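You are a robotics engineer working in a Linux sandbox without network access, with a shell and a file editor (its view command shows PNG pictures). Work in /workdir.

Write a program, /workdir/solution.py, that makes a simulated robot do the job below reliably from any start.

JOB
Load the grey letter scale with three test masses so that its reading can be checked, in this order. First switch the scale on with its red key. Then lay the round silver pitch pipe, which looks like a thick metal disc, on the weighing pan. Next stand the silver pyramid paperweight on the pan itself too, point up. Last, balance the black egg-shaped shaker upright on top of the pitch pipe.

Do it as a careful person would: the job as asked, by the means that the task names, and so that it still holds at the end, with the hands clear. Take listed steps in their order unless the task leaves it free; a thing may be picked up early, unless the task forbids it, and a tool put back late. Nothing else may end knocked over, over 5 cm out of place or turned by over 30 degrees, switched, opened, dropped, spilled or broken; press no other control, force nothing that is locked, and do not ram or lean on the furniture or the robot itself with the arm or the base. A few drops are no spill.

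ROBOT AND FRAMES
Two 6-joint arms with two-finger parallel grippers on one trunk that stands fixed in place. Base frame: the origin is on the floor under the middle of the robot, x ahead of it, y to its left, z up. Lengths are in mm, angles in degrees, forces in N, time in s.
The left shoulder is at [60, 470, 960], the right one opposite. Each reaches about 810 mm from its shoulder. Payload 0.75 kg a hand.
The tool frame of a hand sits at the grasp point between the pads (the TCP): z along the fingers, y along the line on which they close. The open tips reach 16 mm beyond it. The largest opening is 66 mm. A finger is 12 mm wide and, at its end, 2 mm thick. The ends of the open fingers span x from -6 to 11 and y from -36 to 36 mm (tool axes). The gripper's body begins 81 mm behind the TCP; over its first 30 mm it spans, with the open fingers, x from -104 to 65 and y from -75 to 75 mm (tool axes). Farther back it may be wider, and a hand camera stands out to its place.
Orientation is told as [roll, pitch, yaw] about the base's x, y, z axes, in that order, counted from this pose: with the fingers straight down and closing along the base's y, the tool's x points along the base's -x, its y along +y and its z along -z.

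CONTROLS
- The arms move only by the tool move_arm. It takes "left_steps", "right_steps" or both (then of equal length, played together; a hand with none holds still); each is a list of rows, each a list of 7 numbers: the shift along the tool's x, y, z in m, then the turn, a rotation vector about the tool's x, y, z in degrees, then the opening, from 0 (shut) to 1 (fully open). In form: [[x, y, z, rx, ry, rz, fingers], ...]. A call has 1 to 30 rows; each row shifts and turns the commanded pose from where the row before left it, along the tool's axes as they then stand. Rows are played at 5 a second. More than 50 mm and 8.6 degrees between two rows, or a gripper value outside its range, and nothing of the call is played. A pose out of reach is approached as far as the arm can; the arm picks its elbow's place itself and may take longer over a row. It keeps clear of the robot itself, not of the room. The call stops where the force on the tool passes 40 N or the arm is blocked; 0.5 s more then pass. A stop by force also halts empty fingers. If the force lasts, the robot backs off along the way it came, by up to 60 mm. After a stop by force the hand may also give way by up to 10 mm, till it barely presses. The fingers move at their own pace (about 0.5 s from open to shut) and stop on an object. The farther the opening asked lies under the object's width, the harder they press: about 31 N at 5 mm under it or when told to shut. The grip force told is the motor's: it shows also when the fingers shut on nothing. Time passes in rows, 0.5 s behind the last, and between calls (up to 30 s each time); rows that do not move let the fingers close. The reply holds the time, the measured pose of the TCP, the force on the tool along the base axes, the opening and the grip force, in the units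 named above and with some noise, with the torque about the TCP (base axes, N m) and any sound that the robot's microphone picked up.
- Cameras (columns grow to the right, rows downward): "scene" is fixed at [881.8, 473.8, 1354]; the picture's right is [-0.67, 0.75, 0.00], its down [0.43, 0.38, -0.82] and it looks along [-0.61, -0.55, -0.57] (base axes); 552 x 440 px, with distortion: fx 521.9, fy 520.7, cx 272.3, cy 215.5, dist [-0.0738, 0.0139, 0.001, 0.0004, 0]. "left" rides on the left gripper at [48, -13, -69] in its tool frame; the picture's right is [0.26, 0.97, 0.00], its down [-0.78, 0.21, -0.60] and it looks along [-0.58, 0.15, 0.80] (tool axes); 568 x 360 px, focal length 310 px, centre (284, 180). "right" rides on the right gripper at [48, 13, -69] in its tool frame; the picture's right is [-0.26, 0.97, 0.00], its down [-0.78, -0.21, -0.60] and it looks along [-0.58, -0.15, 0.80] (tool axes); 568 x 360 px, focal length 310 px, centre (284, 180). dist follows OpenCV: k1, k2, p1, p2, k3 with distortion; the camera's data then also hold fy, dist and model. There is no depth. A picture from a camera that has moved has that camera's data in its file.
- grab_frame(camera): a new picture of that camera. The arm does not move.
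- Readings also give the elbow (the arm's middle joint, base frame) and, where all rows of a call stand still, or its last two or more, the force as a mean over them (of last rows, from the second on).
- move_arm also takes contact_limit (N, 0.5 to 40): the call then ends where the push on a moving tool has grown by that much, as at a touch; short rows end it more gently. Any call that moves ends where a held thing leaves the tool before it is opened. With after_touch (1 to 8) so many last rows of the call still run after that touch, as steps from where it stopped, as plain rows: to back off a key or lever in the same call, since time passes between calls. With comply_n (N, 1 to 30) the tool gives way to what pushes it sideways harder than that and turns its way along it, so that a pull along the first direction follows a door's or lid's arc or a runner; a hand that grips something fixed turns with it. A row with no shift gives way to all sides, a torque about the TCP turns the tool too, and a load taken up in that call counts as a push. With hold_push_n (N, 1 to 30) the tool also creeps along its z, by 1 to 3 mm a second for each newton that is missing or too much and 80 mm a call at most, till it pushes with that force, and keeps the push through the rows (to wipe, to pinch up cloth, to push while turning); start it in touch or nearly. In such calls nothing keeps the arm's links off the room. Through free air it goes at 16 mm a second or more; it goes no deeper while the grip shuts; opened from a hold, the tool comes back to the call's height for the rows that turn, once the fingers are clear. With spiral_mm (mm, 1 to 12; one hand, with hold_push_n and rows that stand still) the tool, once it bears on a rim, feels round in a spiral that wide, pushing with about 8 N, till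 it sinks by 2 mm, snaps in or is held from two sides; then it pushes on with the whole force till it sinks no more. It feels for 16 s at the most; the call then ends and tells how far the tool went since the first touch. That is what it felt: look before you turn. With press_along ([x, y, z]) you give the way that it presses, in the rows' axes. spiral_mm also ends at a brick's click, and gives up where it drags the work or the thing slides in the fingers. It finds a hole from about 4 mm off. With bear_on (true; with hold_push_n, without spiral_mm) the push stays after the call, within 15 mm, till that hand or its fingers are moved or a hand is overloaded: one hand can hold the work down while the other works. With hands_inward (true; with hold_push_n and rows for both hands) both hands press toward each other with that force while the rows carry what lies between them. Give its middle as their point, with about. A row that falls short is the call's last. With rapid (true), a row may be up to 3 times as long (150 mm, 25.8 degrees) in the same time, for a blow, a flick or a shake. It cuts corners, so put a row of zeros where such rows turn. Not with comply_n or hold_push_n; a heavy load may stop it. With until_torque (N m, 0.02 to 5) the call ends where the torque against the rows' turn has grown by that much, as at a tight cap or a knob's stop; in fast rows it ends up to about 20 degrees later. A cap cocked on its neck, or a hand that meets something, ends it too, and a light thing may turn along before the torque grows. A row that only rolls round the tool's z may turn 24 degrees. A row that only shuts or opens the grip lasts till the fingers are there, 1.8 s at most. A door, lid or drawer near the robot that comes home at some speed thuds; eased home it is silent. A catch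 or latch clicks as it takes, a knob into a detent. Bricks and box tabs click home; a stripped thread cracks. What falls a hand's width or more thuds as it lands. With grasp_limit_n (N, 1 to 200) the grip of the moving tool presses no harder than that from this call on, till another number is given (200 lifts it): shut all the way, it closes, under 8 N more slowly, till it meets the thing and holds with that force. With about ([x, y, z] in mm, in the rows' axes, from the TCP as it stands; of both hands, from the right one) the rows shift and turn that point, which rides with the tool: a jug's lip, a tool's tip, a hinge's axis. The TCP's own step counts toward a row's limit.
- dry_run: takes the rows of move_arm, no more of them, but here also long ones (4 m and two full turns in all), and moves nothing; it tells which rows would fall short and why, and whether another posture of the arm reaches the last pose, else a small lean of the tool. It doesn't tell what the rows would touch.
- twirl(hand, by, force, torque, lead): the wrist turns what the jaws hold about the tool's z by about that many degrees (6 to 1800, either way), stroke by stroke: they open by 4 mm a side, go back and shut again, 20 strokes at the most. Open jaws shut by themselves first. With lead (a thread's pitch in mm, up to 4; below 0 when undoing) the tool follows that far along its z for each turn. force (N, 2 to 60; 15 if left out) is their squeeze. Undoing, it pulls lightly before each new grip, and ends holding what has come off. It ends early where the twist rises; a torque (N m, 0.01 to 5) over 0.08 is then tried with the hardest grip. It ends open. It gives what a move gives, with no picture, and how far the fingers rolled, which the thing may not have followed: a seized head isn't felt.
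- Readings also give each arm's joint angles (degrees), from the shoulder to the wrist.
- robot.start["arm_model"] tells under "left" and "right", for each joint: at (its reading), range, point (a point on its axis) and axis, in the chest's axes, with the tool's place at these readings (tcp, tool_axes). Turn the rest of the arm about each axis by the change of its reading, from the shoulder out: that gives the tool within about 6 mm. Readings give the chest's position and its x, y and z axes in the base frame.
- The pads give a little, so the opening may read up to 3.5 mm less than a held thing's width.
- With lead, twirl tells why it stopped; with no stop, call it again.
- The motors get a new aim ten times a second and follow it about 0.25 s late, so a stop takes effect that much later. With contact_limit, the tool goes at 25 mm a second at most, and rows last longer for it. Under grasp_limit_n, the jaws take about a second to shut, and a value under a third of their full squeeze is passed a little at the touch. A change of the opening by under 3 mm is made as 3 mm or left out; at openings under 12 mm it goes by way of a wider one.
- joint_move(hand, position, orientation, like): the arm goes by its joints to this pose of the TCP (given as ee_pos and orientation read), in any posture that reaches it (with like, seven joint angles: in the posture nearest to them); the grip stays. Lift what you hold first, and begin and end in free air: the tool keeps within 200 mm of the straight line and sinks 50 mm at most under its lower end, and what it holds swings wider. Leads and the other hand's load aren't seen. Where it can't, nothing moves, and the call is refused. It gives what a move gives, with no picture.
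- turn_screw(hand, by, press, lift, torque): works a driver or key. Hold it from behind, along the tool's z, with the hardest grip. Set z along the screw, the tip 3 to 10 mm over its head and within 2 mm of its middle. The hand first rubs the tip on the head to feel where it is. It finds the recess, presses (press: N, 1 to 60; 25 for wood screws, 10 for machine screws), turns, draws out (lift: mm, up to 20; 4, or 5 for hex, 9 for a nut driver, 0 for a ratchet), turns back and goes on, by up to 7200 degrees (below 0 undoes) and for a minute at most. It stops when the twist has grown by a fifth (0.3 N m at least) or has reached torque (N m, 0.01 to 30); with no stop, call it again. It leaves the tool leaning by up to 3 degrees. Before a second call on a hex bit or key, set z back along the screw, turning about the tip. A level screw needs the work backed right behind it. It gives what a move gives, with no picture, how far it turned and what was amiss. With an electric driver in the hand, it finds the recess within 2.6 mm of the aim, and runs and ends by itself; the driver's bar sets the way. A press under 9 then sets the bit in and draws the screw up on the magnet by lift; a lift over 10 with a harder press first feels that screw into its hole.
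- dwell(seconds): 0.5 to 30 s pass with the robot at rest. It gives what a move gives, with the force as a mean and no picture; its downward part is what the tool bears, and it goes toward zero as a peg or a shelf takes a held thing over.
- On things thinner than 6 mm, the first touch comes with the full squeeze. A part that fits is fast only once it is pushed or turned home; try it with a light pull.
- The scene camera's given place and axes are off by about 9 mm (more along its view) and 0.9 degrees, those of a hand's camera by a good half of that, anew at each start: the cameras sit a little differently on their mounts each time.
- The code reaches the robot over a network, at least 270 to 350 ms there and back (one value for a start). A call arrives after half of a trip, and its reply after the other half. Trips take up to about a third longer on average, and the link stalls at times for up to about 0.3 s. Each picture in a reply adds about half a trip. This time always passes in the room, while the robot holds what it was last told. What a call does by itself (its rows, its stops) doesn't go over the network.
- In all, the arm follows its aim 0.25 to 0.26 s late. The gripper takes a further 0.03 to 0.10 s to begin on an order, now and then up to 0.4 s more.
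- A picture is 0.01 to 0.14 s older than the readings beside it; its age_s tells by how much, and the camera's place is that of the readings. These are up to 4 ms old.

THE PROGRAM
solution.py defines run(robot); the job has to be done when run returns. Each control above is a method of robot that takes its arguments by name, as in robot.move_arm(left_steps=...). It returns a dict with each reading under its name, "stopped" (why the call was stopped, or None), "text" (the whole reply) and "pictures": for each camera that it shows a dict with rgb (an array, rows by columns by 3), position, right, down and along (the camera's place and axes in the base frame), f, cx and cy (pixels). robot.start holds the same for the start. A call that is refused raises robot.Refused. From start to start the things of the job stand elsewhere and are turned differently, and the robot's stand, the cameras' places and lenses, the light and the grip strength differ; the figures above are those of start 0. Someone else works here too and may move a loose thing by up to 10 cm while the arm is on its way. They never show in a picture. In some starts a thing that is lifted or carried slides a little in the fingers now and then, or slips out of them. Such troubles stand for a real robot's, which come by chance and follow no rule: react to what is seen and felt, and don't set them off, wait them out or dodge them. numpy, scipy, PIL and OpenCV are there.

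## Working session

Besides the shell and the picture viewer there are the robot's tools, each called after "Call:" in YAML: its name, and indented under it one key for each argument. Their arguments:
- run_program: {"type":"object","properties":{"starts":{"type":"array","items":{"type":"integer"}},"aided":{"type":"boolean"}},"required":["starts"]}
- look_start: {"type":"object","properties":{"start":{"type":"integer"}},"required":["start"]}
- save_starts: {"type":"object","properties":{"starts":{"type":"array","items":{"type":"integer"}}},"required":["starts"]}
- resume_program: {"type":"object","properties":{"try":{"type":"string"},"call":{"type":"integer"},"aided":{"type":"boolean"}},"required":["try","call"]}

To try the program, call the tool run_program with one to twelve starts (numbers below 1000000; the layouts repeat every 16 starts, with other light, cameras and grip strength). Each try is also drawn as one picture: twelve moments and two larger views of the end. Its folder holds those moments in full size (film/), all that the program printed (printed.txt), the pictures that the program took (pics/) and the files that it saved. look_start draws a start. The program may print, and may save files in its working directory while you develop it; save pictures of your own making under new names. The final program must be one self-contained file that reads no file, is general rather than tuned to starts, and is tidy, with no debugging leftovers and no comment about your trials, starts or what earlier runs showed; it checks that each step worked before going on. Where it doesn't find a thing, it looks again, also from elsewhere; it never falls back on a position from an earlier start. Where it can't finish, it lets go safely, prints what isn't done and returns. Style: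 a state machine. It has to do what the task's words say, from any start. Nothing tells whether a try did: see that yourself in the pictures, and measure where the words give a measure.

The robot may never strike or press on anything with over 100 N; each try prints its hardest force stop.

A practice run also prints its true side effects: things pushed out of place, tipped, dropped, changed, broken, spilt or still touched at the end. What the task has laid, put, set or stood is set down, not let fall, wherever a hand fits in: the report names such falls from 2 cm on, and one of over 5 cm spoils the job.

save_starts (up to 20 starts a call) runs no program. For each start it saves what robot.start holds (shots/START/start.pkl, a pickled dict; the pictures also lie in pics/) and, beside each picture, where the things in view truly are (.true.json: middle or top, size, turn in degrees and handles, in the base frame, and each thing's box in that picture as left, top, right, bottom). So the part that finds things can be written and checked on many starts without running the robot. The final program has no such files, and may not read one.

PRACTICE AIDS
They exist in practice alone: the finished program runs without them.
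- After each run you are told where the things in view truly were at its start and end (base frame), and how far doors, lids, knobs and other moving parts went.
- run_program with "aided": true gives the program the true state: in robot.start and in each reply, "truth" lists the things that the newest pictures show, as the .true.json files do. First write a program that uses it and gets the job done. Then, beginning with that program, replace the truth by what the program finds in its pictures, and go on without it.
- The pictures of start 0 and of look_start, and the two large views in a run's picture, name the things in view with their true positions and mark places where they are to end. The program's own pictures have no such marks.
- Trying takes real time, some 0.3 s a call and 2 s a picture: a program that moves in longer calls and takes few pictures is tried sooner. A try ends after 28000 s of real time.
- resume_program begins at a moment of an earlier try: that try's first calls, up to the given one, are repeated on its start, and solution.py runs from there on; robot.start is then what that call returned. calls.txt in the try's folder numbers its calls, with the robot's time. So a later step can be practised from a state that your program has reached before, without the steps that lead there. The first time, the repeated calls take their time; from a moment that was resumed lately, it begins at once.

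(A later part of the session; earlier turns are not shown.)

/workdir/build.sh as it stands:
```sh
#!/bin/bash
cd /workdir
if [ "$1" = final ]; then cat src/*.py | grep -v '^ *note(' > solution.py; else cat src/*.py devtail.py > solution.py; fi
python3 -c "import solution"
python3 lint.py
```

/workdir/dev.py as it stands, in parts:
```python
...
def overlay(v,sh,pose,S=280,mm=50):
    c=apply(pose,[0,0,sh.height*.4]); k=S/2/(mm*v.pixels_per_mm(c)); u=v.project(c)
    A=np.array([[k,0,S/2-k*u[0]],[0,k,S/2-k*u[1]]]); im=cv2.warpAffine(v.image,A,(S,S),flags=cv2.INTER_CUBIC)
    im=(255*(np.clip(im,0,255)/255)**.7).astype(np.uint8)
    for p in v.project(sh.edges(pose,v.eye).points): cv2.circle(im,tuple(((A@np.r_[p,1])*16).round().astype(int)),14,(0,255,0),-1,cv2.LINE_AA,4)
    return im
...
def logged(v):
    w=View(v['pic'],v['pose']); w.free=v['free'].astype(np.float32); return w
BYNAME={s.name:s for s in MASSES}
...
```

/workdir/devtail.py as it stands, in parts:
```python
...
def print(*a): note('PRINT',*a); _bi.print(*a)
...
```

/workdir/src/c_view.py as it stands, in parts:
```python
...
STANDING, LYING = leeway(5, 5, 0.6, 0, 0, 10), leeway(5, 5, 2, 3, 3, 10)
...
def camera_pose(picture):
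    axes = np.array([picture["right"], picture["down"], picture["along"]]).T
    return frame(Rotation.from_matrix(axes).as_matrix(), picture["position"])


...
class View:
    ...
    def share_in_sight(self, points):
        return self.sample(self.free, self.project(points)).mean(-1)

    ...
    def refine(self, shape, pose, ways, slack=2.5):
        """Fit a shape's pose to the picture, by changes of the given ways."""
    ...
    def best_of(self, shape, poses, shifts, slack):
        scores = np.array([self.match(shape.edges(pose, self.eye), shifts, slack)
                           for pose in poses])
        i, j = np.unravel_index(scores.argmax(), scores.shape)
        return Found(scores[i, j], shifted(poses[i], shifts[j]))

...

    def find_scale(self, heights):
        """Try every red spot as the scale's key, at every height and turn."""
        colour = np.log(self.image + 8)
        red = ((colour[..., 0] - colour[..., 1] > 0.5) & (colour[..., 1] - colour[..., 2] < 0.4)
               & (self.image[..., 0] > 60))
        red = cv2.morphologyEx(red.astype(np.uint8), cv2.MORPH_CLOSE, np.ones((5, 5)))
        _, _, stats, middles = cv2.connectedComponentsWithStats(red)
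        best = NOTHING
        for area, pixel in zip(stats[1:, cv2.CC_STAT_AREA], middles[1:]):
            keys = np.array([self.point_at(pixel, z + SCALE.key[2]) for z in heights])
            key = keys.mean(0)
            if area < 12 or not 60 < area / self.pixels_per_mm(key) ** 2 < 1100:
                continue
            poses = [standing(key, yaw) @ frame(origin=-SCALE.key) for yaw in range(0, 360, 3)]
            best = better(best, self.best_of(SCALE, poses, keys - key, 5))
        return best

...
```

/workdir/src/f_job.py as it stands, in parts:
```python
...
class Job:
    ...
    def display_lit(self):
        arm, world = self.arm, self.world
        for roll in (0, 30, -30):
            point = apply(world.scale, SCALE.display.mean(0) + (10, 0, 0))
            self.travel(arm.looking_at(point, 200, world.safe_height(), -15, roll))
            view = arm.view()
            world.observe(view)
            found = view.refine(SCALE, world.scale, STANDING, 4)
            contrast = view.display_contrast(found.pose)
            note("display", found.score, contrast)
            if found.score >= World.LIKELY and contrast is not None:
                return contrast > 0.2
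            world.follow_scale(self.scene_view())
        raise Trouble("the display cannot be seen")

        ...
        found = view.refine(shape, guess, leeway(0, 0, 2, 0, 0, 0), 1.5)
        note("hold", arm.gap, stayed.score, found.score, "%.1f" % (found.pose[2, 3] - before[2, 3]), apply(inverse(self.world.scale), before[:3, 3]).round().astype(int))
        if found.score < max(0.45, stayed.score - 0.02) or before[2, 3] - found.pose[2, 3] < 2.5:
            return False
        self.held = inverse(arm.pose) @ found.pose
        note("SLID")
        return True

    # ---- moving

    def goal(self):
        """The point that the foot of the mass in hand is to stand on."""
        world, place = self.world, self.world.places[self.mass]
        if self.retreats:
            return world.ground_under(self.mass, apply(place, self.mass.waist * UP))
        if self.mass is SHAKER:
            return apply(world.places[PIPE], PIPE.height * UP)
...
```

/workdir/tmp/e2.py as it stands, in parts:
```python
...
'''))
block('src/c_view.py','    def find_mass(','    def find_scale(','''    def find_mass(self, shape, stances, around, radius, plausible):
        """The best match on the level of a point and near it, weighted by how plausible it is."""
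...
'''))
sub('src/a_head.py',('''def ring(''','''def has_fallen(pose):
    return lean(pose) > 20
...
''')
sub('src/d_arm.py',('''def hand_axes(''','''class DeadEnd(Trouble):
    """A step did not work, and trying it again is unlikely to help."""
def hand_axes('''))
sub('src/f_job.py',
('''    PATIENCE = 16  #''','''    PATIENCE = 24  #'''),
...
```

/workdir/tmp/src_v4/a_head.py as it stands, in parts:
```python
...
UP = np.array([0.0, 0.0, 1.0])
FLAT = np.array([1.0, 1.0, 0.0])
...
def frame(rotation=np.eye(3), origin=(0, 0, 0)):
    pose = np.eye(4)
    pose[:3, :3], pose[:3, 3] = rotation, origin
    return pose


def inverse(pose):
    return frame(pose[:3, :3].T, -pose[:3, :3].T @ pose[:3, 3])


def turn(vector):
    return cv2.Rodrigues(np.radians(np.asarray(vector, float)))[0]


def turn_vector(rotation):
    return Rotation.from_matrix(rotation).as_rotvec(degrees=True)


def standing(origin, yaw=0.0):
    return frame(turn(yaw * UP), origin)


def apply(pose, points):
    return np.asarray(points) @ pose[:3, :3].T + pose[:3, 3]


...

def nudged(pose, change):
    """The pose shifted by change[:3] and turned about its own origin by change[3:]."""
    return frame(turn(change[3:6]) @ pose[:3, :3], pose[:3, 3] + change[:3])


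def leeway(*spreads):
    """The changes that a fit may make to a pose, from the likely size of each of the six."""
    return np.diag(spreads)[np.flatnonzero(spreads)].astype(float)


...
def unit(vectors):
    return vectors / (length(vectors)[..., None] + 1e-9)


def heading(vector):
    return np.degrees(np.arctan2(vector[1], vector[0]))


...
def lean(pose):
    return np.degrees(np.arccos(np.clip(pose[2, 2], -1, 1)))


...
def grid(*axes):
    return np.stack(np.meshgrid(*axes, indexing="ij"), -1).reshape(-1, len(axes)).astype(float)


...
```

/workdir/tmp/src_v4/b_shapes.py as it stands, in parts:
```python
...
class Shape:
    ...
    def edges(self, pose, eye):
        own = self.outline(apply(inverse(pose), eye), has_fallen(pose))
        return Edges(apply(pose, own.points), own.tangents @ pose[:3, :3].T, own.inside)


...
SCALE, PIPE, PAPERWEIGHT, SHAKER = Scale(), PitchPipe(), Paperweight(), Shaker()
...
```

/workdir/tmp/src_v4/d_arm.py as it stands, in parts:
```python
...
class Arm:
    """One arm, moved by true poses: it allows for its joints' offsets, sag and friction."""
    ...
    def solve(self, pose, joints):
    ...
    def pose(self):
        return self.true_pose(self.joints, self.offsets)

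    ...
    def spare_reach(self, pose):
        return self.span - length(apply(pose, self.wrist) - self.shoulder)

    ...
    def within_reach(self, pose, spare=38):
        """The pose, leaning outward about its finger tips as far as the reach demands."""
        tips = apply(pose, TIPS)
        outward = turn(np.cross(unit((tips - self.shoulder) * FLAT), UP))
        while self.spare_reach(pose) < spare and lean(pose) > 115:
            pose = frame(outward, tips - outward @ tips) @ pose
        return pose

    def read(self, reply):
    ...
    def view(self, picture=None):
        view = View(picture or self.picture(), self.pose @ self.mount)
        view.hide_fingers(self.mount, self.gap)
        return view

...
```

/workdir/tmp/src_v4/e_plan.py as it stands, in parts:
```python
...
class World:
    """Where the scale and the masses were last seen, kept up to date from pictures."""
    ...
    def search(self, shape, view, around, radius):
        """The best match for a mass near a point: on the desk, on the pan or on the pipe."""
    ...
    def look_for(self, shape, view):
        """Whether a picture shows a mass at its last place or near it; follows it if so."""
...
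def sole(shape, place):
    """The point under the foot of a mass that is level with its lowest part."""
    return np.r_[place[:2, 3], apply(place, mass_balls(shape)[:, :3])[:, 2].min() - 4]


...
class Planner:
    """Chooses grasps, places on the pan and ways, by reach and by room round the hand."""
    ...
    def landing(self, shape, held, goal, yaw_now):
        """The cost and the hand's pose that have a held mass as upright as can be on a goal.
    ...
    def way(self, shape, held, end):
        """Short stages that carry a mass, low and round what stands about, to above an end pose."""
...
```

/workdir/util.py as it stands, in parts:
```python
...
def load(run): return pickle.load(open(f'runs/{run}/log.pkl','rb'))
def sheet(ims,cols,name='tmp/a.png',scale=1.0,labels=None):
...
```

View /workdir/tmp/a.png

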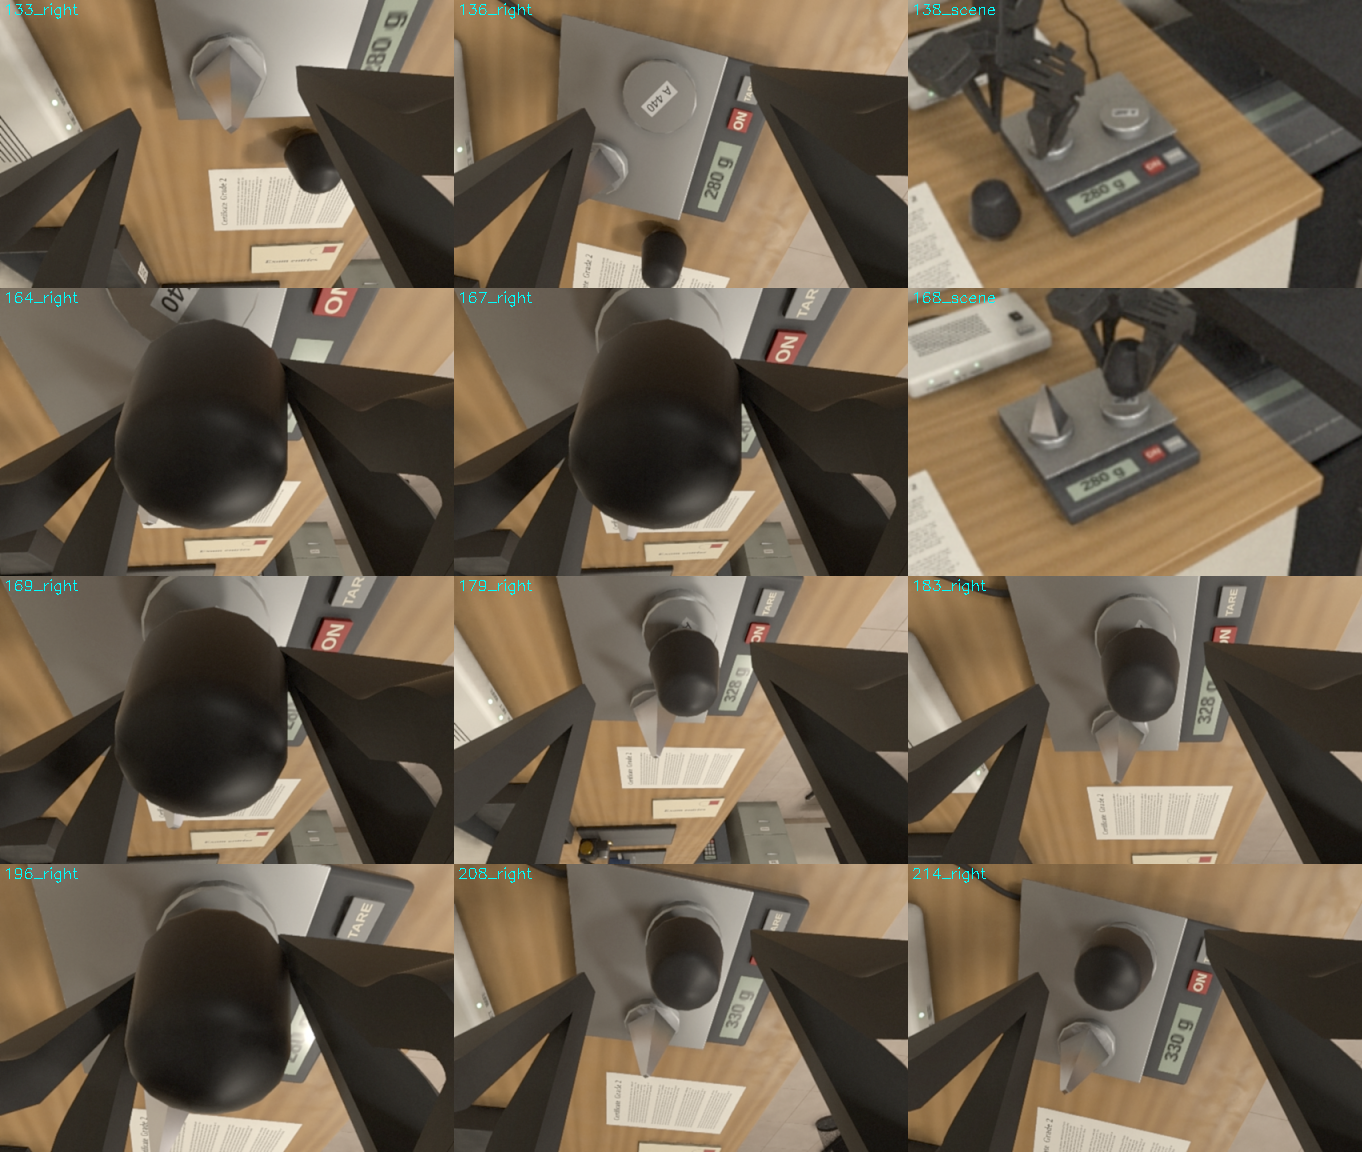

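```bash
cd /workdir && cp solution.py tmp/final_v4.py && ./build.sh && cat n.sh && cat devtail.py
```

```text
name trouble 1250
name trouble 1249
unused set()
long [] lines 1675
#!/bin/bash
# compact notes: n.sh run [grep -v pattern]
cat /workdir/runs/$1/notes.txt | grep -v -E "${2:-^$}" | sed -E 's/^\[[0-9]*\] (sunk|key) / /; s/^\[[0-9]*\] (look|scale|else|off|hold|grasp|down|grip)/\1/; s/pitch pipe/pipe/; s/paperweight/pyr/; s/STATE /#/' | tr '\n' ';' | sed 's/  */ /g; s/\[ /[/g'; echo


# ======== development recorder (not part of the final program)
import pickle as _pk, traceback as _tb, builtins as _bi
_LOG=[]; _VIEWS=[]; _NOTES=[]; _JOB=[None]; _TRUTH={}
np.set_printoptions(linewidth=200,suppress=True,precision=1)
def note(*a):
    _NOTES.append('[%d] '%len(_LOG)+' '.join('%.2f'%x if isinstance(x,(float,np.floating)) else str(x) for x in a))
def print(*a): note('PRINT',*a); _bi.print(*a)
class _Rec:
    def __init__(s,r): s._r=r; s.start=r.start; s.Refused=r.Refused; _LOG.append(('start',{},r.start,None)); s._t(r.start)
    def _t(s,r):
        for t in r.get('truth') or []: _TRUTH[t['name']]=t
    def __getattr__(s,n):
        def f(**k):
            r=getattr(s._r,n)(**k); s._t(r); j=_JOB[0]
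            _LOG.append((n,k,r,None if j is None or j.arm.command is None else dict(cmd=j.arm.command,sag=j.arm.sag.copy(),fr=j.arm.friction.copy(),drift=j.arm.drift.copy(),off=j.arm.offsets.copy(),held=j.held,mass=j.mass and j.mass.name)))
            extra=[l for l in r['text'].split('\n') if not l.startswith(('left','right','time','chest','taken','stops so','stopped in'))]
            if extra and n!='dry_run': note('TEXT',extra)
            return r
        return f
_vi=View.__init__
def _init(s,picture,pose):
    _vi(s,picture,pose); j=_JOB[0]
    if picture['rgb'].dtype==np.uint8:
        import sys
        fr=sys._getframe(1); names=[]
        while fr and len(names)<5: names.append(fr.f_code.co_name); fr=fr.f_back
        _VIEWS.append((s.__dict__,picture,len(_LOG),dict(_TRUTH),{k.name:v.copy() for k,v in (j.world.places if j.world else {}).items()},names,j.mass and j.mass.name))
View.__init__=_init
def _del(s): s.image=s._softened=None; s.free=s.free>0
View.__del__=_del
def run(robot):
    j=_JOB[0]=Job(_Rec(robot))
    try: j.run()
    except Exception: print(_tb.format_exc()[-700:])
    finally:
        _pk.dump(dict(log=_LOG,views=[dict(pic=p,pose=v['pose'],free=v['free']>0,call=c,truth=t,places=pl,by=by,mass=m) for v,p,c,t,pl,by,m in _VIEWS],scale=j.world and j.world.scale,side=j.arm and j.arm.side,mount=j.arm and j.arm.mount),open('log.pkl','wb'))
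        open('notes.txt','w').write('\n'.join(_NOTES)+'\n')
```

Call:
run_program:
  starts: [68]
  aided: true

```text
start 68: the program ran to its end; ended at 223 s after 142 calls; force stops 0; side effects: none; picture: runs/029_start68/film.png
truly, at the start (base frame, mm): letter scale power key middle [442.0, -247.0, 822.0], slid to -0.0 (shut 0.0, open 3.0); pitch pipe middle [357.0, -167.0, 806.0], turned 0.0 degrees; letter scale weighing pan top [472.0, -343.0, 831.0], turned 177.0 degrees; pyramid paperweight middle [619.0, -416.0, 834.0], turned -97.0 degrees; tall hand shaker middle [617.0, -289.0, 832.0], turned 44.0 degrees; internet router pairing key middle [451.0, -535.0, 832.0], slid to -0.0 (shut 0.0, open 3.0); internet router power switch middle [450.0, -568.0, 835.0], turned to 24.0 degrees (shut 0.0, open 24.0); letter scale pan middle [472.0, -343.0, 829.0], slid to -0.0 (shut -1.0, open 6.0); internet router right aerial middle [431.0, -641.0, 880.0], turned to 0.0 degrees (shut 0.0, open 80.0); letter scale cord middle [354.0, -588.0, 815.0]; letter scale middle [473.0, -318.0, 809.0], turned 177.0 degrees; letter scale plug middle [332.0, -717.0, 928.0], turned 177.0 degrees; letter scale tare key middle [414.0, -245.0, 822.0], slid to -0.0 (shut 0.0, open 3.0); internet router middle [519.0, -581.0, 814.0], turned 177.0 degrees; internet router left aerial middle [600.0, -650.0, 880.0], turned to 0.0 degrees (shut 0.0, open 80.0); internet router cord middle [603.0, -699.0, 820.0]
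truly, at the end (base frame, mm): letter scale power key middle [442.0, -247.0, 822.0], slid to -0.0 (shut 0.0, open 3.0); pitch pipe middle [432.0, -318.0, 839.0], turned -30.0 degrees; letter scale weighing pan top [472.0, -343.0, 831.0], turned 177.0 degrees; pyramid paperweight middle [511.0, -367.0, 867.0], turned -87.0 degrees; tall hand shaker middle [432.0, -318.0, 881.0], turned 44.0 degrees; letter scale plug middle [332.0, -717.0, 928.0], turned 177.0 degrees; internet router right aerial middle [431.0, -641.0, 880.0], turned to 0.0 degrees (shut 0.0, open 80.0); internet router pairing key middle [451.0, -535.0, 832.0], slid to -0.0 (shut 0.0, open 3.0); letter scale cord middle [354.0, -588.0, 815.0]; internet router power switch middle [450.0, -568.0, 835.0], turned to 24.0 degrees (shut 0.0, open 24.0); letter scale pan middle [472.0, -343.0, 829.0], slid to 0.8 (shut -1.0, open 6.0); letter scale middle [473.0, -318.0, 809.0], turned 177.0 degrees; letter scale tare key middle [414.0, -245.0, 822.0], slid to -0.0 (shut 0.0, open 3.0); internet router middle [519.0, -581.0, 814.0], turned 177.0 degrees; internet router left aerial middle [600.0, -650.0, 880.0], turned to 0.0 degrees (shut 0.0, open 80.0)
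truly, parts that move: letter scale power key slides from 0 (shut) to 3 (open) mm: -0 at the start, -0 to 2.2 on the way, -0 at the end; internet router pairing key slides from 0 (shut) to 3 (open) mm: -0 at the start, -0 to -0 on the way, -0 at the end; internet router power switch turns from 0 (shut) to 24 (open) degrees: 24 at the start, 24 to 24 on the way, 24 at the end; letter scale pan slides from -1 (shut) to 6 (open) mm: -0 at the start, -0 to 2.7 on the way, 0.8 at the end; internet router right aerial turns from 0 (shut) to 80 (open) degrees: 0 at the start, 0 to 0 on the way, 0 at the end; letter scale tare key slides from 0 (shut) to 3 (open) mm: -0 at the start, -0 to -0 on the way, -0 at the end; internet router left aerial turns from 0 (shut) to 80 (open) degrees: 0 at the start, 0 to 0 on the way, 0 at the end; counter right top drawer slides from 0 (shut) to 360 (open) mm: 0 at the start, 0 to 0 on the way, 0 at the end
The scale is on and loaded.
```

```bash
cd /workdir && cat dev.py | head -40; cat runs/028_start68/pics/167_right.json; ./n.sh 029_start68 | cut -c1-6000 | tail -c 2600
```

```text
import json,pickle,time,sys,glob
from util import *
exec(''.join(open(n).read() for n in sorted(glob.glob('src/*.py'))))
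np.set_printoptions(linewidth=200,suppress=True,precision=2)
NAMES={PIPE:'pitch pipe',PAPERWEIGHT:'pyramid paperweight',SHAKER:'tall hand shaker'}
def truth_pose(T,sh):
    if sh is SCALE: t=T['letter scale weighing pan']; return standing(t['top'],t['yaw'])
    t=T[NAMES[sh]]; return standing(np.r_[t['centre'][:2],t['foot_top_z'][0]],t['yaw'])
def overlay(v,sh,pose,S=280,mm=50):
    c=apply(pose,[0,0,sh.height*.4]); k=S/2/(mm*v.pixels_per_mm(c)); u=v.project(c)
    A=np.array([[k,0,S/2-k*u[0]],[0,k,S/2-k*u[1]]]); im=cv2.warpAffine(v.image,A,(S,S),flags=cv2.INTER_CUBIC)
    im=(255*(np.clip(im,0,255)/255)**.7).astype(np.uint8)
    for p in v.project(sh.edges(pose,v.eye).points): cv2.circle(im,tuple(((A@np.r_[p,1])*16).round().astype(int)),14,(0,255,0),-1,cv2.LINE_AA,4)
    return im
def scene_view(s):
    d=pickle.load(open(f'shots/{s}/start.pkl','rb')); T={t['name']:t for t in json.load(open(f'shots/{s}/pics/000_scene.true.json'))['things']}
    p=d['pictures']['scene']; v=View(p,camera_pose(p))
    f=v.refine(SCALE,v.find_scale(np.arange(700,950,12.)).pose,(20,20,20,.7,.7,5),8); S=truth_pose(T,SCALE)
    v.pose=S@inverse(f.pose)@v.pose
    return v,T
def logged(v):
    w=View(v['pic'],v['pose']); w.free=v['free'].astype(np.float32); return w
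BYNAME={s.name:s for s in MASSES}
def to_mine(d):
    T={t['name']:t for t in d['log'][0][2]['truth']}
    return d['scale']@inverse(truth_pose(T,SCALE))
{"position": [368.6, -326.4, 949.1], "right": [-0.0755, 0.996, 0.049], "down": [0.6779, 0.0152, 0.735], "along": [0.7312, 0.0887, -0.6763], "f": 309.7, "cx": 284.0, "cy": 180.0, "age_s": 0.1}le 0.97;scale 0.98;scale 0.99;scale 0.98;[16] calib [0. -0. 0. -0.2 -1.2 1.5 -0.7 0.5 -0. ] 0.10 [-2.6 3.4 -2.4];[16] #survey;[18] shaker 0.95 [619.6 -289.8 798.4];[18] pipe 0.90 [360.1 -166.9 797.8];[18] pyr 0.88 [624.7 -417.9 798.3];[18] #choose;[18] #switch_on;[20] display 0.99 0.02; 1.2/6;[25] TEXT ['heard: click']; -1.1/8;[25] pressed [0.1 -0.1 -1.1];[30] display 0.99 0.99;[30] #choose;[30] #approach;grasp pipe [1 55 0 0];look S shaker 0.96 [0 0 0];look S pyr 0.85 [-3 -1 0];look H pipe 0.71 [2 2 -3];grasp pipe [1 55 0 0];[33] #take;look H pipe 0.77 [-1 -1 3];off 0.21; -0.6/2.0/14;down [-0.1 -0.7 -0.6];grip 58.10 0.82 [-1.4 0.9 0.7];[40] #carry;hold 58.10 0.79 0.79 0.1 [127 -168 9];hold 58.10 0.80 0.80 0.0 [117 -140 13];hold 58.10 0.84 0.84 0.1 [111 -111 13];hold 58.10 0.84 0.84 0.1 [102 -82 14];hold 58.10 0.75 0.75 0.2 [93 -52 13];hold 58.10 0.66 0.66 0.1 [68 -35 13];hold 58.10 0.52 0.52 0.2 [42 -21 12];[54] #set_down;look S shaker 0.97 [0 0 0];look S pyr 0.84 [-3 -1 0]; -1.3/0.8/9; -1.6/2.6/11; -2.6/3.7/14;[61] placed [0. 0.8 -2.6];look H pipe 0.85 [0 0 0];[65] #choose;[65] #approach;grasp pyr [6 5 3 0];look S shaker 0.96 [0 0 0];look S pipe 0.74 [1 1 0];look H pyr 0.90 [0 1 -1];grasp pyr [7 5 3 0];[68] #take;look H pyr 0.88 [-1 0 0];off 0.87;look H pyr 0.90 [0 0 1];off 0.34; -0.2/1.8/9; -0.4/3.7/15;down [-1.1 0.6 -0.4];grip 54.00 0.94 [-0. -0.1 0.6];[78] #carry;hold 54.00 0.97 0.97 -0.0 [-149 67 9];hold 54.00 0.92 0.92 0.0 [-114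 50 12];hold 54.00 0.92 0.92 0.0 [-78 37 15];hold 54.00 0.90 0.90 0.1 [-41 20 15];[87] #set_down;look S shaker 0.96 [0 0 0];look S pipe 0.74 [0 1 0]; 0.2/0.2/6; -0.3/1.8/8; -1.1/3.1/10;[94] placed [0.2 -0.2 -1.1];look H pyr 0.86 [0 0 -1];[98] #choose;look H pipe 0.91 [0 0 -1];[100] #approach;grasp shaker [19 18 12 0];look S pipe 0.75 [1 1 0];look H shaker 0.95 [1 0 1];grasp shaker [20 18 12 0];[103] #take;look H shaker 0.90 [0 0 0];off 0.20;look H shaker 0.91 [0 0 1];off 0.87;down [-0.9 0.3 -0. ];grip 52.40 0.82 [0.2 1.9 -0.1];[110] #carry;hold 52.40 0.91 0.85 -0.5 [-141 -63 14];hold 52.40 0.87 0.87 -0.6 [-106 -60 12];hold 52.40 0.91 0.91 0.0 [-76 -59 15];hold 52.40 0.88 0.87 -0.4 [-44 -58 29];hold 52.40 0.88 0.88 -0.0 [-17 -48 29];hold 52.40 0.85 0.85 0.1 [13 -33 32];hold 52.40 0.88 0.88 0.0 [42 -23 29];[125] #set_down;look S pyr 0.82 [-3 -2 1]; -0.1/0.8/9; -0.9/2.1/11; -1.4/3.8/13;[132] placed [0.7 0.1 -1.3];look H shaker 1.00 [0 0 0];[136] #choose;[136] #final_check;look H pyr 0.79 [-1 -3 0];[138] display 0.95 0.82;look H pyr 0.74 [-1 2 0];look H shaker 1.00 [0 0 0];[142] #finish;[143] PRINT The scale is on and loaded.;
```

```bash
cd /workdir && cat > tmp/k.py <<'E'
from dev import *
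from PIL import Image
import builtins
def note(*a): print('   ',*['%.2f'%x if isinstance(x,(float,np.floating)) else x for x in a])
builtins.note=note
d=load('029_start68')
class R: start=d['log'][0][2]
arm=Arm(R,'right'); arm.offsets=[l[3] for l in d['log'] if l[3]][-1]['off']; arm.mount=d['mount']
W=World(d['scale'],arm.shoulder)
pl=d['views'][-1]['places']
print({k:v[:3,3] for k,v in pl.items()})
def get(n,gap):
    p=json.load(open(f'runs/028_start68/pics/{n}.json')); p['rgb']=np.array(Image.open(f'runs/028_start68/pics/{n}.png').convert('RGB'))
    rp=camera_pose(p)@inverse(arm.told_mount); arm.joints=arm.solve(rp,arm.joints); arm.gap=gap
    return arm.view(p)
W.places[PIPE]=pl['pitch pipe']
for n,g in (('088',66),('133',66),('136',66),('139',66),('151',52.4),('153',52.4),('156',52.4),('158',52.4),('160',52.4),('162',52.4),('164',52.4),('167',52.4),('169',52.4),('179',66),('183',66),('193',52.4),('196',52.4),('198',52.4),('208',66)):
    v=get(n+'_right',g); print(n,'tips',arm.tips,'yaw %.0f lean %.0f'%(arm.yaw,180-lean(arm.pose)), 'insight %.2f'%v.share_in_sight(PIPE.edges(W.places[PIPE],v.eye).points))
    if n in('088','133','136','139'): W.look_for(PIPE,v); print(W.places[PIPE][:3,3])
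    if n in('179','183','208'):
        f=W.search(SHAKER,v,pl['shaker'][:3,3],40); print(f.score,f.pose[:3,3])
E
OMP_NUM_THREADS=1 python3 - < tmp/k.py
```

```text
{'letter scale': array([ 475.73, -343.25,  831.32]), 'shaker': array([ 436.53, -317.73,  847.19]), 'pitch pipe': array([ 435.4 , -317.83,  830.91]), 'paperweight': array([ 515.78, -367.67,  830.29])}
088 tips [ 407.54 -327.99  922.56] yaw 21 lean 0 insight 1.00
    look H pitch pipe 0.88 [ 0 -1  1]
[ 434.99 -318.69  831.48]
133 tips [ 481.96 -373.97  923.06] yaw 10 lean 5 insight 0.00
    look H pitch pipe 0.00 [-435  319 -831]
    else 0.49 [ 77.97 -54.22  -0.31]
[ 434.99 -318.69  831.48]
136 tips [ 409.94 -305.27  946.54] yaw 25 lean 15 insight 1.00
    look H pitch pipe 0.88 [0 0 0]
[ 435.1  -318.88  831.06]
139 tips [ 576.03 -300.56  890.87] yaw 18 lean 12 insight 0.00
    look H pitch pipe 0.00 [-435  319 -831]
    else 0.00 [-435.1   318.88 -831.06]
[ 435.1  -318.88  831.06]
151 tips [ 621.72 -289.05  849.28] yaw 18 lean 12 insight 0.00
153 tips [ 618.55 -290.85  864.96] yaw 17 lean 12 insight 0.00
156 tips [ 587.67 -288.68  863.54] yaw 18 lean 12 insight 0.00
158 tips [ 557.72 -288.97  863.94] yaw 18 lean 12 insight 0.00
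160 tips [ 525.69 -289.8   874.11] yaw 18 lean 12 insight 0.00
162 tips [ 495.23 -297.65  876.07] yaw 18 lean 12 insight 0.00
164 tips [ 463.68 -308.18  874.07] yaw 18 lean 12 insight 0.42
167 tips [ 434.43 -317.33  875.03] yaw 18 lean 12 insight 0.90
169 tips [ 434.43 -317.33  875.03] yaw 18 lean 12 insight 0.90
179 tips [ 392.32 -332.66  948.43] yaw 18 lean 13 insight 1.00
0.9902064765589389 [ 446.31 -316.21  847.71]
183 tips [ 416.25 -323.65  939.32] yaw 11 lean 0 insight 1.00
0.9991915901770994 [ 446.81 -316.09  846.94]
193 tips [ 442.83 -316.85  856.98] yaw 11 lean 0 insight 0.84
196 tips [ 429.07 -320.78  869.48] yaw 21 lean 0 insight 0.95
198 tips [ 429.07 -320.77  869.48] yaw 21 lean 0 insight 0.95
208 tips [ 404.1  -330.99  940.26] yaw 21 lean 0 insight 1.00
0.9961041129070992 [ 434.27 -319.09  847.06]
```

```bash
cd /workdir && cat > tmp/k2.py <<'E'
import glob,os,numpy as np
from PIL import Image
from util import *
import cv2
names=['028_start68/pics/143_right','028_start68/pics/147_right','028_start68/pics/151_right','028_start68/pics/153_right','028_start68/pics/168_scene','028_start68/pics/197_scene']
ims=[]
for n in names:
    im=np.array(Image.open(f'runs/{n}.png').convert('RGB'))
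    if 'scene' in n: im=cv2.resize(im[180:270,150:292],(568,360),interpolation=cv2.INTER_CUBIC)
    ims.append(255*(im/255.)**.6)
sheet(ims,3,scale=.8,labels=[n[-9:] for n in names])
E
OMP_NUM_THREADS=1 python3 - < tmp/k2.py
```

```text
(no output)
```

View /workdir/tmp/a.png

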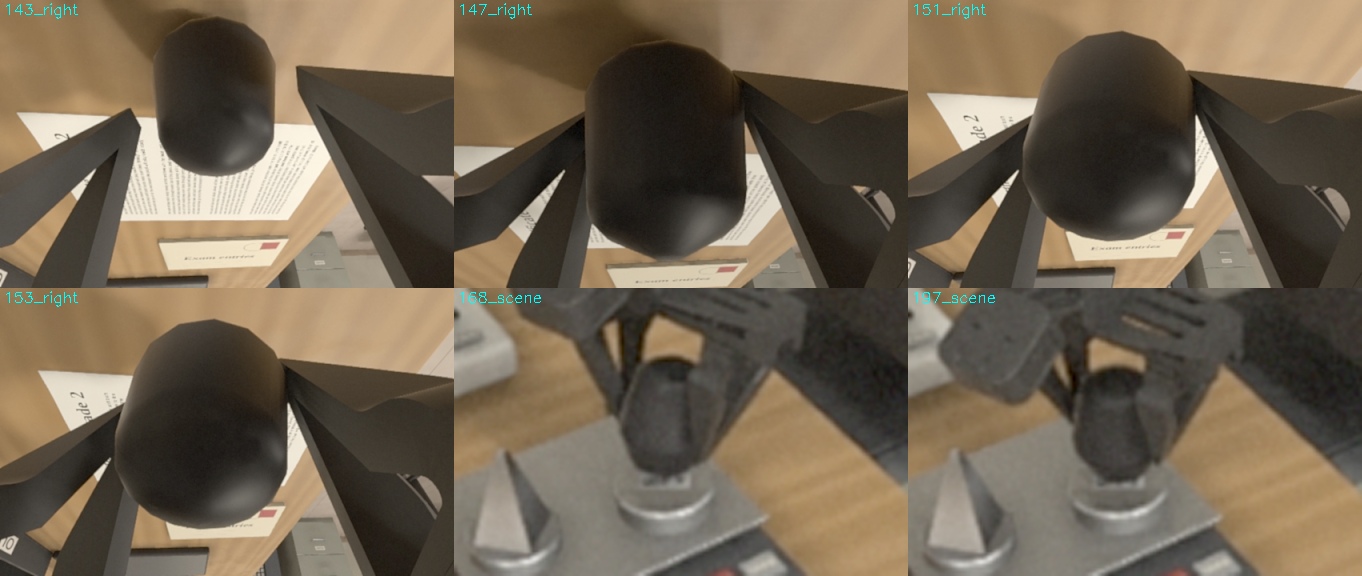

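```bash
cd /workdir && grep -c "SLID" runs/02[1579]*/notes.txt | grep -v ":0"; cat > tmp/k3.py <<'E'
exec(open('tmp/k.py').read().split("W.places[PIPE]=")[0])
v=get('143_right',66); W.places[SHAKER]=standing((620,-290,798.5)); W.look_for(SHAKER,v)
v=get('147_right',52.4); f=v.refine(SHAKER,W.places[SHAKER],STANDING,4); print(f.score,f.pose[:3,3],arm.tips); held=inverse(arm.pose)@f.pose
ims=[]
for n in ('147','151','153','160','167'):
    v=get(n+'_right',52.4); before=arm.pose@held
    ax=arm.pose[:3,1]; piv=apply(before,SHAKER.waist*UP)
    def pv(a): r=turn(a*ax); return frame(r,piv-r@piv)@before
    g=v.best_of(SHAKER,[pv(a) for a in range(-40,41,4)],grid([0],[0],np.arange(0,-14,-1.)),1.2).pose
    ways=np.array([np.r_[0,0,2,0,0,0],np.r_[np.cross(np.radians(8*ax),g[:3,3]-piv),8*ax]])
    f=v.refine(SHAKER,g,ways,1.5)
    f6=v.refine(SHAKER,f.pose,leeway(2,2,2,8,8,0),2)
    st=v.refine(SHAKER,before,leeway(0,0,2,0,0,0),1.5)
    print(n,'stay %.2f'%st.score)
    for ff in (f,f6): print('   %.2f'%ff.score,turn_vector(ff.pose[:3,:3]@before[:3,:3].T)@arm.pose[:3,:3],(apply(ff.pose,SHAKER.waist*UP)-piv)@arm.pose[:3,:3])
    ims+=[overlay(v,SHAKER,p) for p in (before,f.pose,f6.pose)]
sheet(ims[:9],3)
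E
OMP_NUM_THREADS=1 python3 - < tmp/k3.py
```

```text
runs/021_start39/notes.txt:2
runs/021_start42/notes.txt:2
runs/025_start44/notes.txt:1
runs/025_start47/notes.txt:1
runs/025_start49/notes.txt:1
runs/025_start53/notes.txt:1
runs/025_start54/notes.txt:1
runs/027_start60/notes.txt:1
{'letter scale': array([ 475.73, -343.25,  831.32]), 'shaker': array([ 436.53, -317.73,  847.19]), 'pitch pipe': array([ 435.4 , -317.83,  830.91]), 'paperweight': array([ 515.78, -367.67,  830.29])}
    look H shaker 0.91 [0 1 1]
0.7411842515946986 [ 619.48 -289.26  800.02] [ 621.97 -288.62  807.65]
147 stay 0.74
   0.77 [-0.    3.81 -0.  ] [ 0.22 -0.    1.04]
   0.80 [-1.42  4.28  0.26] [0.49 0.57 0.76]
151 stay 0.28
   0.98 [ -0.   -21.47   0.  ] [ 0.1 -0.   0.6]
   1.00 [ -0.02 -19.92   0.01] [ 0.07 -0.27  0.97]
153 stay 0.25
   0.98 [  0.   -21.28  -0.  ] [0.1 0.  0.6]
   0.99 [ -0.09 -19.27   0.03] [ 0.07 -0.28  1.1 ]
160 stay 0.30
   0.91 [ -0.   -21.96  -0.  ] [ 0.07 -0.    0.5 ]
   0.93 [  0.06 -20.34  -0.02] [ 0.07 -0.26  0.91]
167 stay 0.36
   0.88 [  0.   -21.89  -0.  ] [ 0.06 -0.    0.46]
   0.90 [ -0.07 -19.73   0.04] [-0.01 -0.24  1.  ]
```

View /workdir/tmp/a.png

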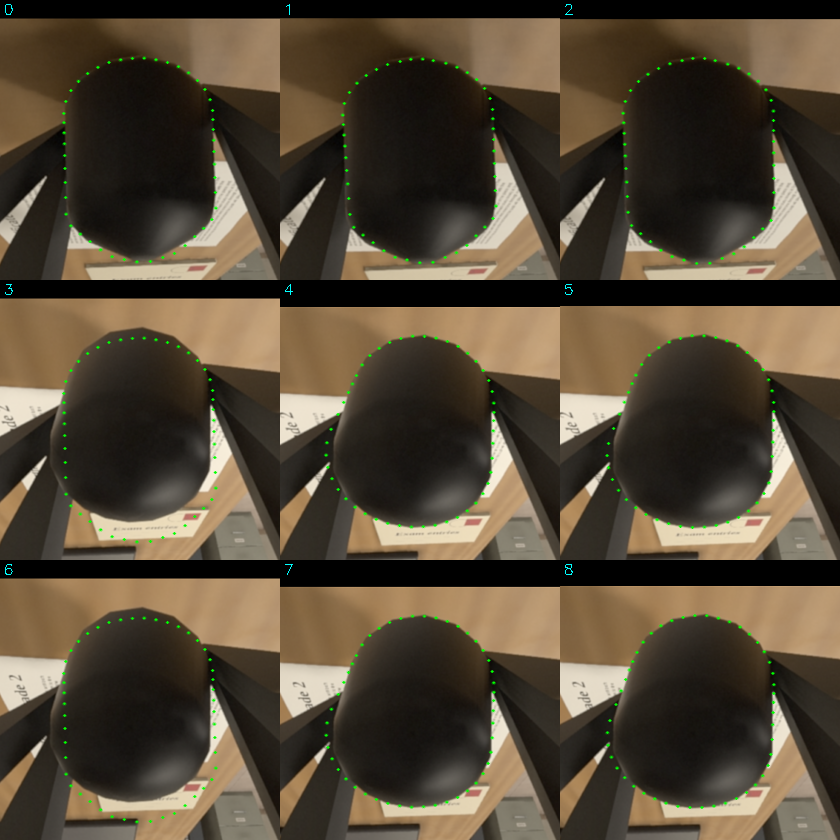

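```bash
cd /workdir && cat > tmp/k4.py <<'E'
from dev import *
import builtins,os
builtins.note=lambda *a:None
runs=sorted(os.path.basename(os.path.dirname(p)) for p in glob.glob('runs/02[1579]*/log.pkl'))
part=int(os.environ['PART']); out=[]
for run in runs[part::2]:
    d=load(run)
    for vv in d['views']:
        if 'has_slid' not in vv['by'][:3]: continue
        st=d['log'][vv['call']-1][3]; sh=BYNAME[vv['mass']]; v=logged(vv)
        pose=vv['pose']@inverse(d['mount']); before=pose@st['held']
        ax=pose[:3,1]; piv=apply(before,sh.waist*UP)
        def pv(a): r=turn(a*ax); return frame(r,piv-r@piv)@before
        t=time.time()
        g=v.best_of(sh,[pv(a) for a in range(-40,41,5)],grid([0],[0],np.arange(0,-14,-1.)),1.2).pose
        ways=np.array([np.r_[0,0,2,0,0,0],np.r_[np.cross(np.radians(5*ax),g[:3,3]-piv),5*ax]])
        f=v.refine(sh,g,ways,1.5); t=time.time()-t
        s=v.refine(sh,before,leeway(0,0,2,0,0,0),1.5)
        g1=v.best_of(sh,[before],grid([0],[0],np.arange(0,-14,-1.)),1.2).pose
        f1=v.refine(sh,g1,leeway(0,0,2,0,0,0),1.5)
        out.append((run,vv['call'],sh.name,s.score,f1.score,f1.pose[2,3]-before[2,3],f.score,turn_vector(f.pose[:3,:3]@before[:3,:3].T)@ax,apply(f.pose,sh.waist*UP)[2]-piv[2],t))
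pickle.dump(out,open(f'tmp/piv{part}.pkl','wb'))
E
(PART=0 OMP_NUM_THREADS=1 python3 - < tmp/k4.py &  PART=1 OMP_NUM_THREADS=1 python3 - < tmp/k4.py; wait)
cat > tmp/k5.py <<'E'
import pickle,numpy as np
o=sorted(sum((pickle.load(open(f'tmp/piv{i}.pkl','rb')) for i in (0,1)),[]))
print(len(o),np.mean([r[-1] for r in o]))
for n in ('pitch pipe','paperweight','shaker'):
    a=np.array([r[3:9] for r in o if r[2]==n]); print(n,len(a),'angle pct',np.percentile(a[:,4],[1,5,25,50,75,95,99]).round(1),'gain',np.percentile(a[:,3]-a[:,0],[1,50,95,99]).round(2))
    last=None
    for r in o:
        if r[2]==n and ((abs(r[7])>6 and r[6]-max(r[3],r[4])>0.06) or (r[5]<-2.5 and r[4]>max(.45,r[3]-.02))): print('  ',r[0],r[1],'stay %.2f slide %.2f %.1f | piv %.2f %.0f deg %.1f'%r[3:9])
E
python3 - < tmp/k5.py
```

```text
498 0.018677371572777927
pitch pipe 159 angle pct [-2.9 -0.8 -0.1  0.2  0.4  4.2 34.8] gain [-0.11  0.    0.05  0.25]
   021_start42 69 stay 0.44 slide 0.89 -2.6 | piv 0.89 -1 deg -2.7
   025_start54 52 stay 0.17 slide 0.72 -6.2 | piv 0.72 0 deg -6.3
paperweight 133 angle pct [-18.9  -3.1  -0.2   0.    0.2   2.6  12.8] gain [-0.08  0.    0.11  0.15]
   021_start39 77 stay 0.30 slide 0.33 -6.4 | piv 0.45 20 deg 0.9
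   025_start53 86 stay 0.72 slide 0.72 -2.5 | piv 0.72 -1 deg -2.4
   027_start59 81 stay 0.21 slide 0.19 -3.1 | piv 0.33 13 deg -2.3
   027_start59 83 stay 0.19 slide 0.22 -2.8 | piv 0.34 13 deg -2.3
   027_start59 87 stay 0.29 slide 0.29 -1.2 | piv 0.40 6 deg -1.0
   027_start60 103 stay 0.47 slide 0.78 -7.4 | piv 0.90 -3 deg -6.7
shaker 206 angle pct [-15.1 -10.5  -3.5  -0.7   1.7   5.9   8.4] gain [-0.14  0.01  0.08  0.14]
   021_start41 129 stay 0.91 slide 0.91 -0.3 | piv 0.98 -7 deg 1.6
   021_start41 137 stay 0.80 slide 0.81 -0.1 | piv 0.88 -8 deg 1.8
   021_start41 139 stay 0.85 slide 0.85 -0.8 | piv 0.96 -11 deg 2.0
   025_start47 151 stay 0.69 slide 0.64 -0.7 | piv 0.76 6 deg -1.2
   025_start53 121 stay 0.79 slide 0.76 -0.5 | piv 0.87 -6 deg 1.3
   027_start61 115 stay 0.76 slide 0.76 0.2 | piv 0.86 -10 deg 1.8
   027_start61 119 stay 0.68 slide 0.68 0.3 | piv 0.75 -11 deg 1.9
   027_start61 121 stay 0.79 slide 0.79 0.2 | piv 0.86 -9 deg 1.4
   027_start61 123 stay 0.74 slide 0.75 -0.3 | piv 0.83 -10 deg 1.7
```

```bash
cd /workdir && cat > tmp/e.py <<'E'
def sub(p,old,new):
    s=open(p).read(); assert s.count(old)==1,(p,old); open(p,'w').write(s.replace(old,new))
sub('src/a_head.py','''def nudged(pose, change):''','''def swung(pose, pivot, vector):
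    rotation = turn(vector)
    return frame(rotation, pivot - rotation @ pivot) @ pose


def nudged(pose, change):''')
sub('src/d_arm.py','''        outward = turn(np.cross(unit((tips - self.shoulder) * FLAT), UP))
        while self.spare_reach(pose) < spare and lean(pose) > 115:
            pose = frame(outward, tips - outward @ tips) @ pose
''','''        outward = np.cross(unit((tips - self.shoulder) * FLAT), UP)
        while self.spare_reach(pose) < spare and lean(pose) > 115:
            pose = swung(pose, tips, outward)
''')
s=open('src/f_job.py').read()
a=s.index('''        view = arm.view()
        guess = view.best_of(shape, [before]''')
b=s.index('    # ---- moving')
s=s[:a]+'''        seen = arm.view().slide_of(shape, before, arm.pose[:3, 1])
        if seen is not None:
            note("SLID", turn_vector(seen[:3, :3] @ before[:3, :3].T) @ arm.pose[:3, 1], seen[2, 3] - before[2, 3])
            self.held = inverse(arm.pose) @ seen
        return seen is not None

'''+s[b:]
open('src/f_job.py','w').write(s)
sub('src/c_view.py','''    def find_scale(self, heights):''','''    def slide_of(self, shape, pose, grip_line):
        """The new pose of a held mass that has sunk or swung in the fingers, or else None."""
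        sinkings, downward = grid([0], [0], range(0, -14, -1)), leeway(0, 0, 2, 0, 0, 0)
        waist = apply(pose, shape.waist * UP)
        swings = [swung(pose, waist, angle * grip_line) for angle in range(-45, 46, 3)]
        guesses = [self.best_of(shape, poses, sinkings, 1.2).pose for poses in ([pose], swings)]
        stayed, sunk, tilted = (self.refine(shape, each, downward, 1.5) for each in [pose] + guesses)
        note("hold", stayed.score, sunk.score, tilted.score, "%.1f" % (sunk.pose[2, 3] - pose[2, 3]))
        if tilted.score > max(0.55, stayed.score, sunk.score) + 0.15:
            return tilted.pose
        if sunk.score >= max(0.45, stayed.score - 0.02) and pose[2, 3] - sunk.pose[2, 3] >= 2.5:
            return sunk.pose
        return None

    def find_scale(self, heights):''')
E
python3 tmp/e.py && ./build.sh && cat > tmp/k3.py <<'E'
exec(open('tmp/k.py').read().split("W.places[PIPE]=")[0])
v=get('143_right',66); W.places[SHAKER]=standing((620,-290,798.5)); W.look_for(SHAKER,v)
v=get('147_right',52.4); f=v.refine(SHAKER,W.places[SHAKER],STANDING,4); held0=held=inverse(arm.pose)@f.pose
for n in ('147','151','153','156','158','160','162','164','167'):
    v=get(n+'_right',52.4); s=v.slide_of(SHAKER,arm.pose@held,arm.pose[:3,1])
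    if s is not None: print(n,'lean',lean(s)); held=inverse(arm.pose)@s
W.places[PIPE]=pl['pitch pipe']; W.places[PAPERWEIGHT]=standing((525,-339,831))
P=Planner(arm,W); get('151_right',52.4); goal=apply(W.places[PIPE],16*UP)
for a in (-42,-30,-21,-12,12,21,30,42):
    h=swung(held0,apply(held0,20.5*UP),(0,a,0)); c,e=P.landing(SHAKER,h,goal,arm.yaw)
    print(a,round(c,1),e is not None and (round(lean(e@h)),round(180-lean(e)),round(heading(e[:3,1])-90),[round(sole(SHAKER,p@h)[2]-831) for p in P.way(SHAKER,h,e)]))
E
OMP_NUM_THREADS=1 python3 - < tmp/k3.py
cat > tmp/k4.py <<'E'
from dev import *
import builtins,os
builtins.note=lambda *a:None
runs=sorted(os.path.basename(os.path.dirname(p)) for p in glob.glob('runs/02[1579]*/log.pkl'))
part=int(os.environ['PART'])
for run in runs[part::2]:
    d=load(run)
    for vv in d['views']:
        if 'has_slid' not in vv['by'][:3]: continue
        st=d['log'][vv['call']-1][3]; sh=BYNAME[vv['mass']]; v=logged(vv)
        pose=vv['pose']@inverse(d['mount']); before=pose@st['held']
        s=v.slide_of(sh,before,pose[:3,1])
        if s is not None: print(run,vv['call'],sh.name,round(turn_vector(s[:3,:3]@before[:3,:3].T)@pose[:3,1]),round(s[2,3]-before[2,3],1))
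E
(PART=0 OMP_NUM_THREADS=1 python3 - < tmp/k4.py &  PART=1 OMP_NUM_THREADS=1 python3 - < tmp/k4.py; wait)
```

```text
name trouble 1269
name trouble 1268
unused set()
long [515] lines 1689
{'letter scale': array([ 475.73, -343.25,  831.32]), 'shaker': array([ 436.53, -317.73,  847.19]), 'pitch pipe': array([ 435.4 , -317.83,  830.91]), 'paperweight': array([ 515.78, -367.67,  830.29])}
    look H shaker 0.91 [0 1 1]
    hold 0.74 0.74 0.74 -0.7
    hold 0.28 0.81 0.95 -5.2
151 lean 0.1273722695010616
    hold 0.83 0.82 0.84 -0.1
    hold 0.83 0.83 0.84 -0.1
    hold 0.80 0.80 0.80 -0.0
    hold 0.77 0.77 0.77 0.0
    hold 0.72 0.73 0.74 -0.2
    hold 0.77 0.77 0.71 0.1
    hold 0.76 0.76 0.67 0.1
-42 11.3 (0, 30, 8, [19, 18, 17, 23, 25, 26, 28, 29])
-30 11.5 (0, 18, 18, [19, 19, 19, 25, 26, 28, 29])
-21 12.3 (0, 9, 18, [20, 20, 20, 23, 27, 28, 29])
-12 12.6 (0, 0, 18, [21, 21, 21, 25, 28, 28, 29])
12 10.9 (0, 24, 18, [21, 21, 21, 25, 28, 29, 29])
21 12.0 (0, 33, -2, [20, 20, 20, 24, 28, 28, 29])
30 10.5 (0, 42, 48, [19, 19, 18, 23, 27, 28, 29])
42 23.4 (4, 50, -2, [19, 18, 18, 22, 27, 28, 29])
025_start53 86 paperweight 0 -2.5
027_start60 103 paperweight 0 -7.4
021_start42 69 pitch pipe 0 -2.6
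025_start54 52 pitch pipe 0 -6.2
```

```bash
cd /workdir && cat > tmp/e.py <<'E'
def sub(p,old,new):
    s=open(p).read(); assert s.count(old)==1,(p,old); open(p,'w').write(s.replace(old,new))
sub('src/c_view.py','''        stayed, sunk, tilted = (self.refine(shape, each, downward, 1.5) for each in [pose] + guesses)
''','''        stayed, sunk, tilted = (self.refine(shape, guess, downward, 1.5)
                                for guess in [pose] + guesses)
''')
sub('src/c_view.py','max(0.55, stayed.score, sunk.score) + 0.15','max(0.65, stayed.score + 0.18, sunk.score + 0.06)')
E
python3 tmp/e.py && ./build.sh && OMP_NUM_THREADS=1 python3 - < tmp/k3.py | head -13; (PART=0 OMP_NUM_THREADS=1 python3 - < tmp/k4.py &  PART=1 OMP_NUM_THREADS=1 python3 - < tmp/k4.py; wait); cat hack5.py
```

```text
name trouble 1270
name trouble 1269
unused set()
long [] lines 1690
{'letter scale': array([ 475.73, -343.25,  831.32]), 'shaker': array([ 436.53, -317.73,  847.19]), 'pitch pipe': array([ 435.4 , -317.83,  830.91]), 'paperweight': array([ 515.78, -367.67,  830.29])}
    look H shaker 0.91 [0 1 1]
    hold 0.74 0.74 0.74 -0.7
    hold 0.28 0.81 0.95 -5.2
151 lean 18.105433646945205
    hold 0.93 0.93 0.93 0.0
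    hold 0.95 0.96 0.98 -0.0
    hold 0.88 0.88 0.91 0.1
    hold 0.86 0.86 0.92 0.1
    hold 0.82 0.84 0.84 -0.1
    hold 0.83 0.83 0.83 0.0
    hold 0.87 0.87 0.87 0.0
-42 11.3 (0, 30, 8, [19, 18, 17, 23, 25, 26, 28, 29])
025_start53 86 paperweight 0 -2.5
027_start60 103 paperweight -3 -7.0
021_start42 69 pitch pipe 0 -2.6
025_start54 52 pitch pipe 0 -6.2

import random as _rnd
_TODO=[PIPE,PAPERWEIGHT]
_NM={PIPE:'pitch pipe',PAPERWEIGHT:'pyramid paperweight',SHAKER:'tall hand shaker'}
_carry=Job.carry
def carry(self):
    arm,world=self.arm,self.world
    if self.mass not in _TODO:
        t=_TRUTH[_NM[self.mass]]; note('TRUE',t['tilt'],t['centre'],'retreats',self.retreats); return _carry(self)
    _rnd.seed(int(world.scale[0,3]*1000)+len(_TODO)); d=_rnd.uniform(3,24)
    end=self.planner.landing(self.mass,self.held,self.goal(),arm.yaw)[1]
    way=self.planner.way(self.mass,self.held,end); arm.settle(way[0],speed=60); done=[]
    for a,b in zip(way,way[1:]):
        for s in np.linspace(0,1,30):
            p=between(a,b,s); f=apply(inverse(world.scale),(p@self.held)[:3,3])
            if length(np.maximum(np.abs(f[:2])-SCALE.half_pan,0))<d: break
        else: done.append(b); continue
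        break
    arm.settle(*done,p,speed=60); _TODO.remove(self.mass); arm.grip(1.0); arm.grip(0.0); note('DROPPED',self.mass.name,d)
    raise Trouble('injected')
Job.carry=carry
Job.switch_on=lambda self:(setattr(self,'switched_on',True),self.choose)[1]
Job.display_lit=lambda self:True
```

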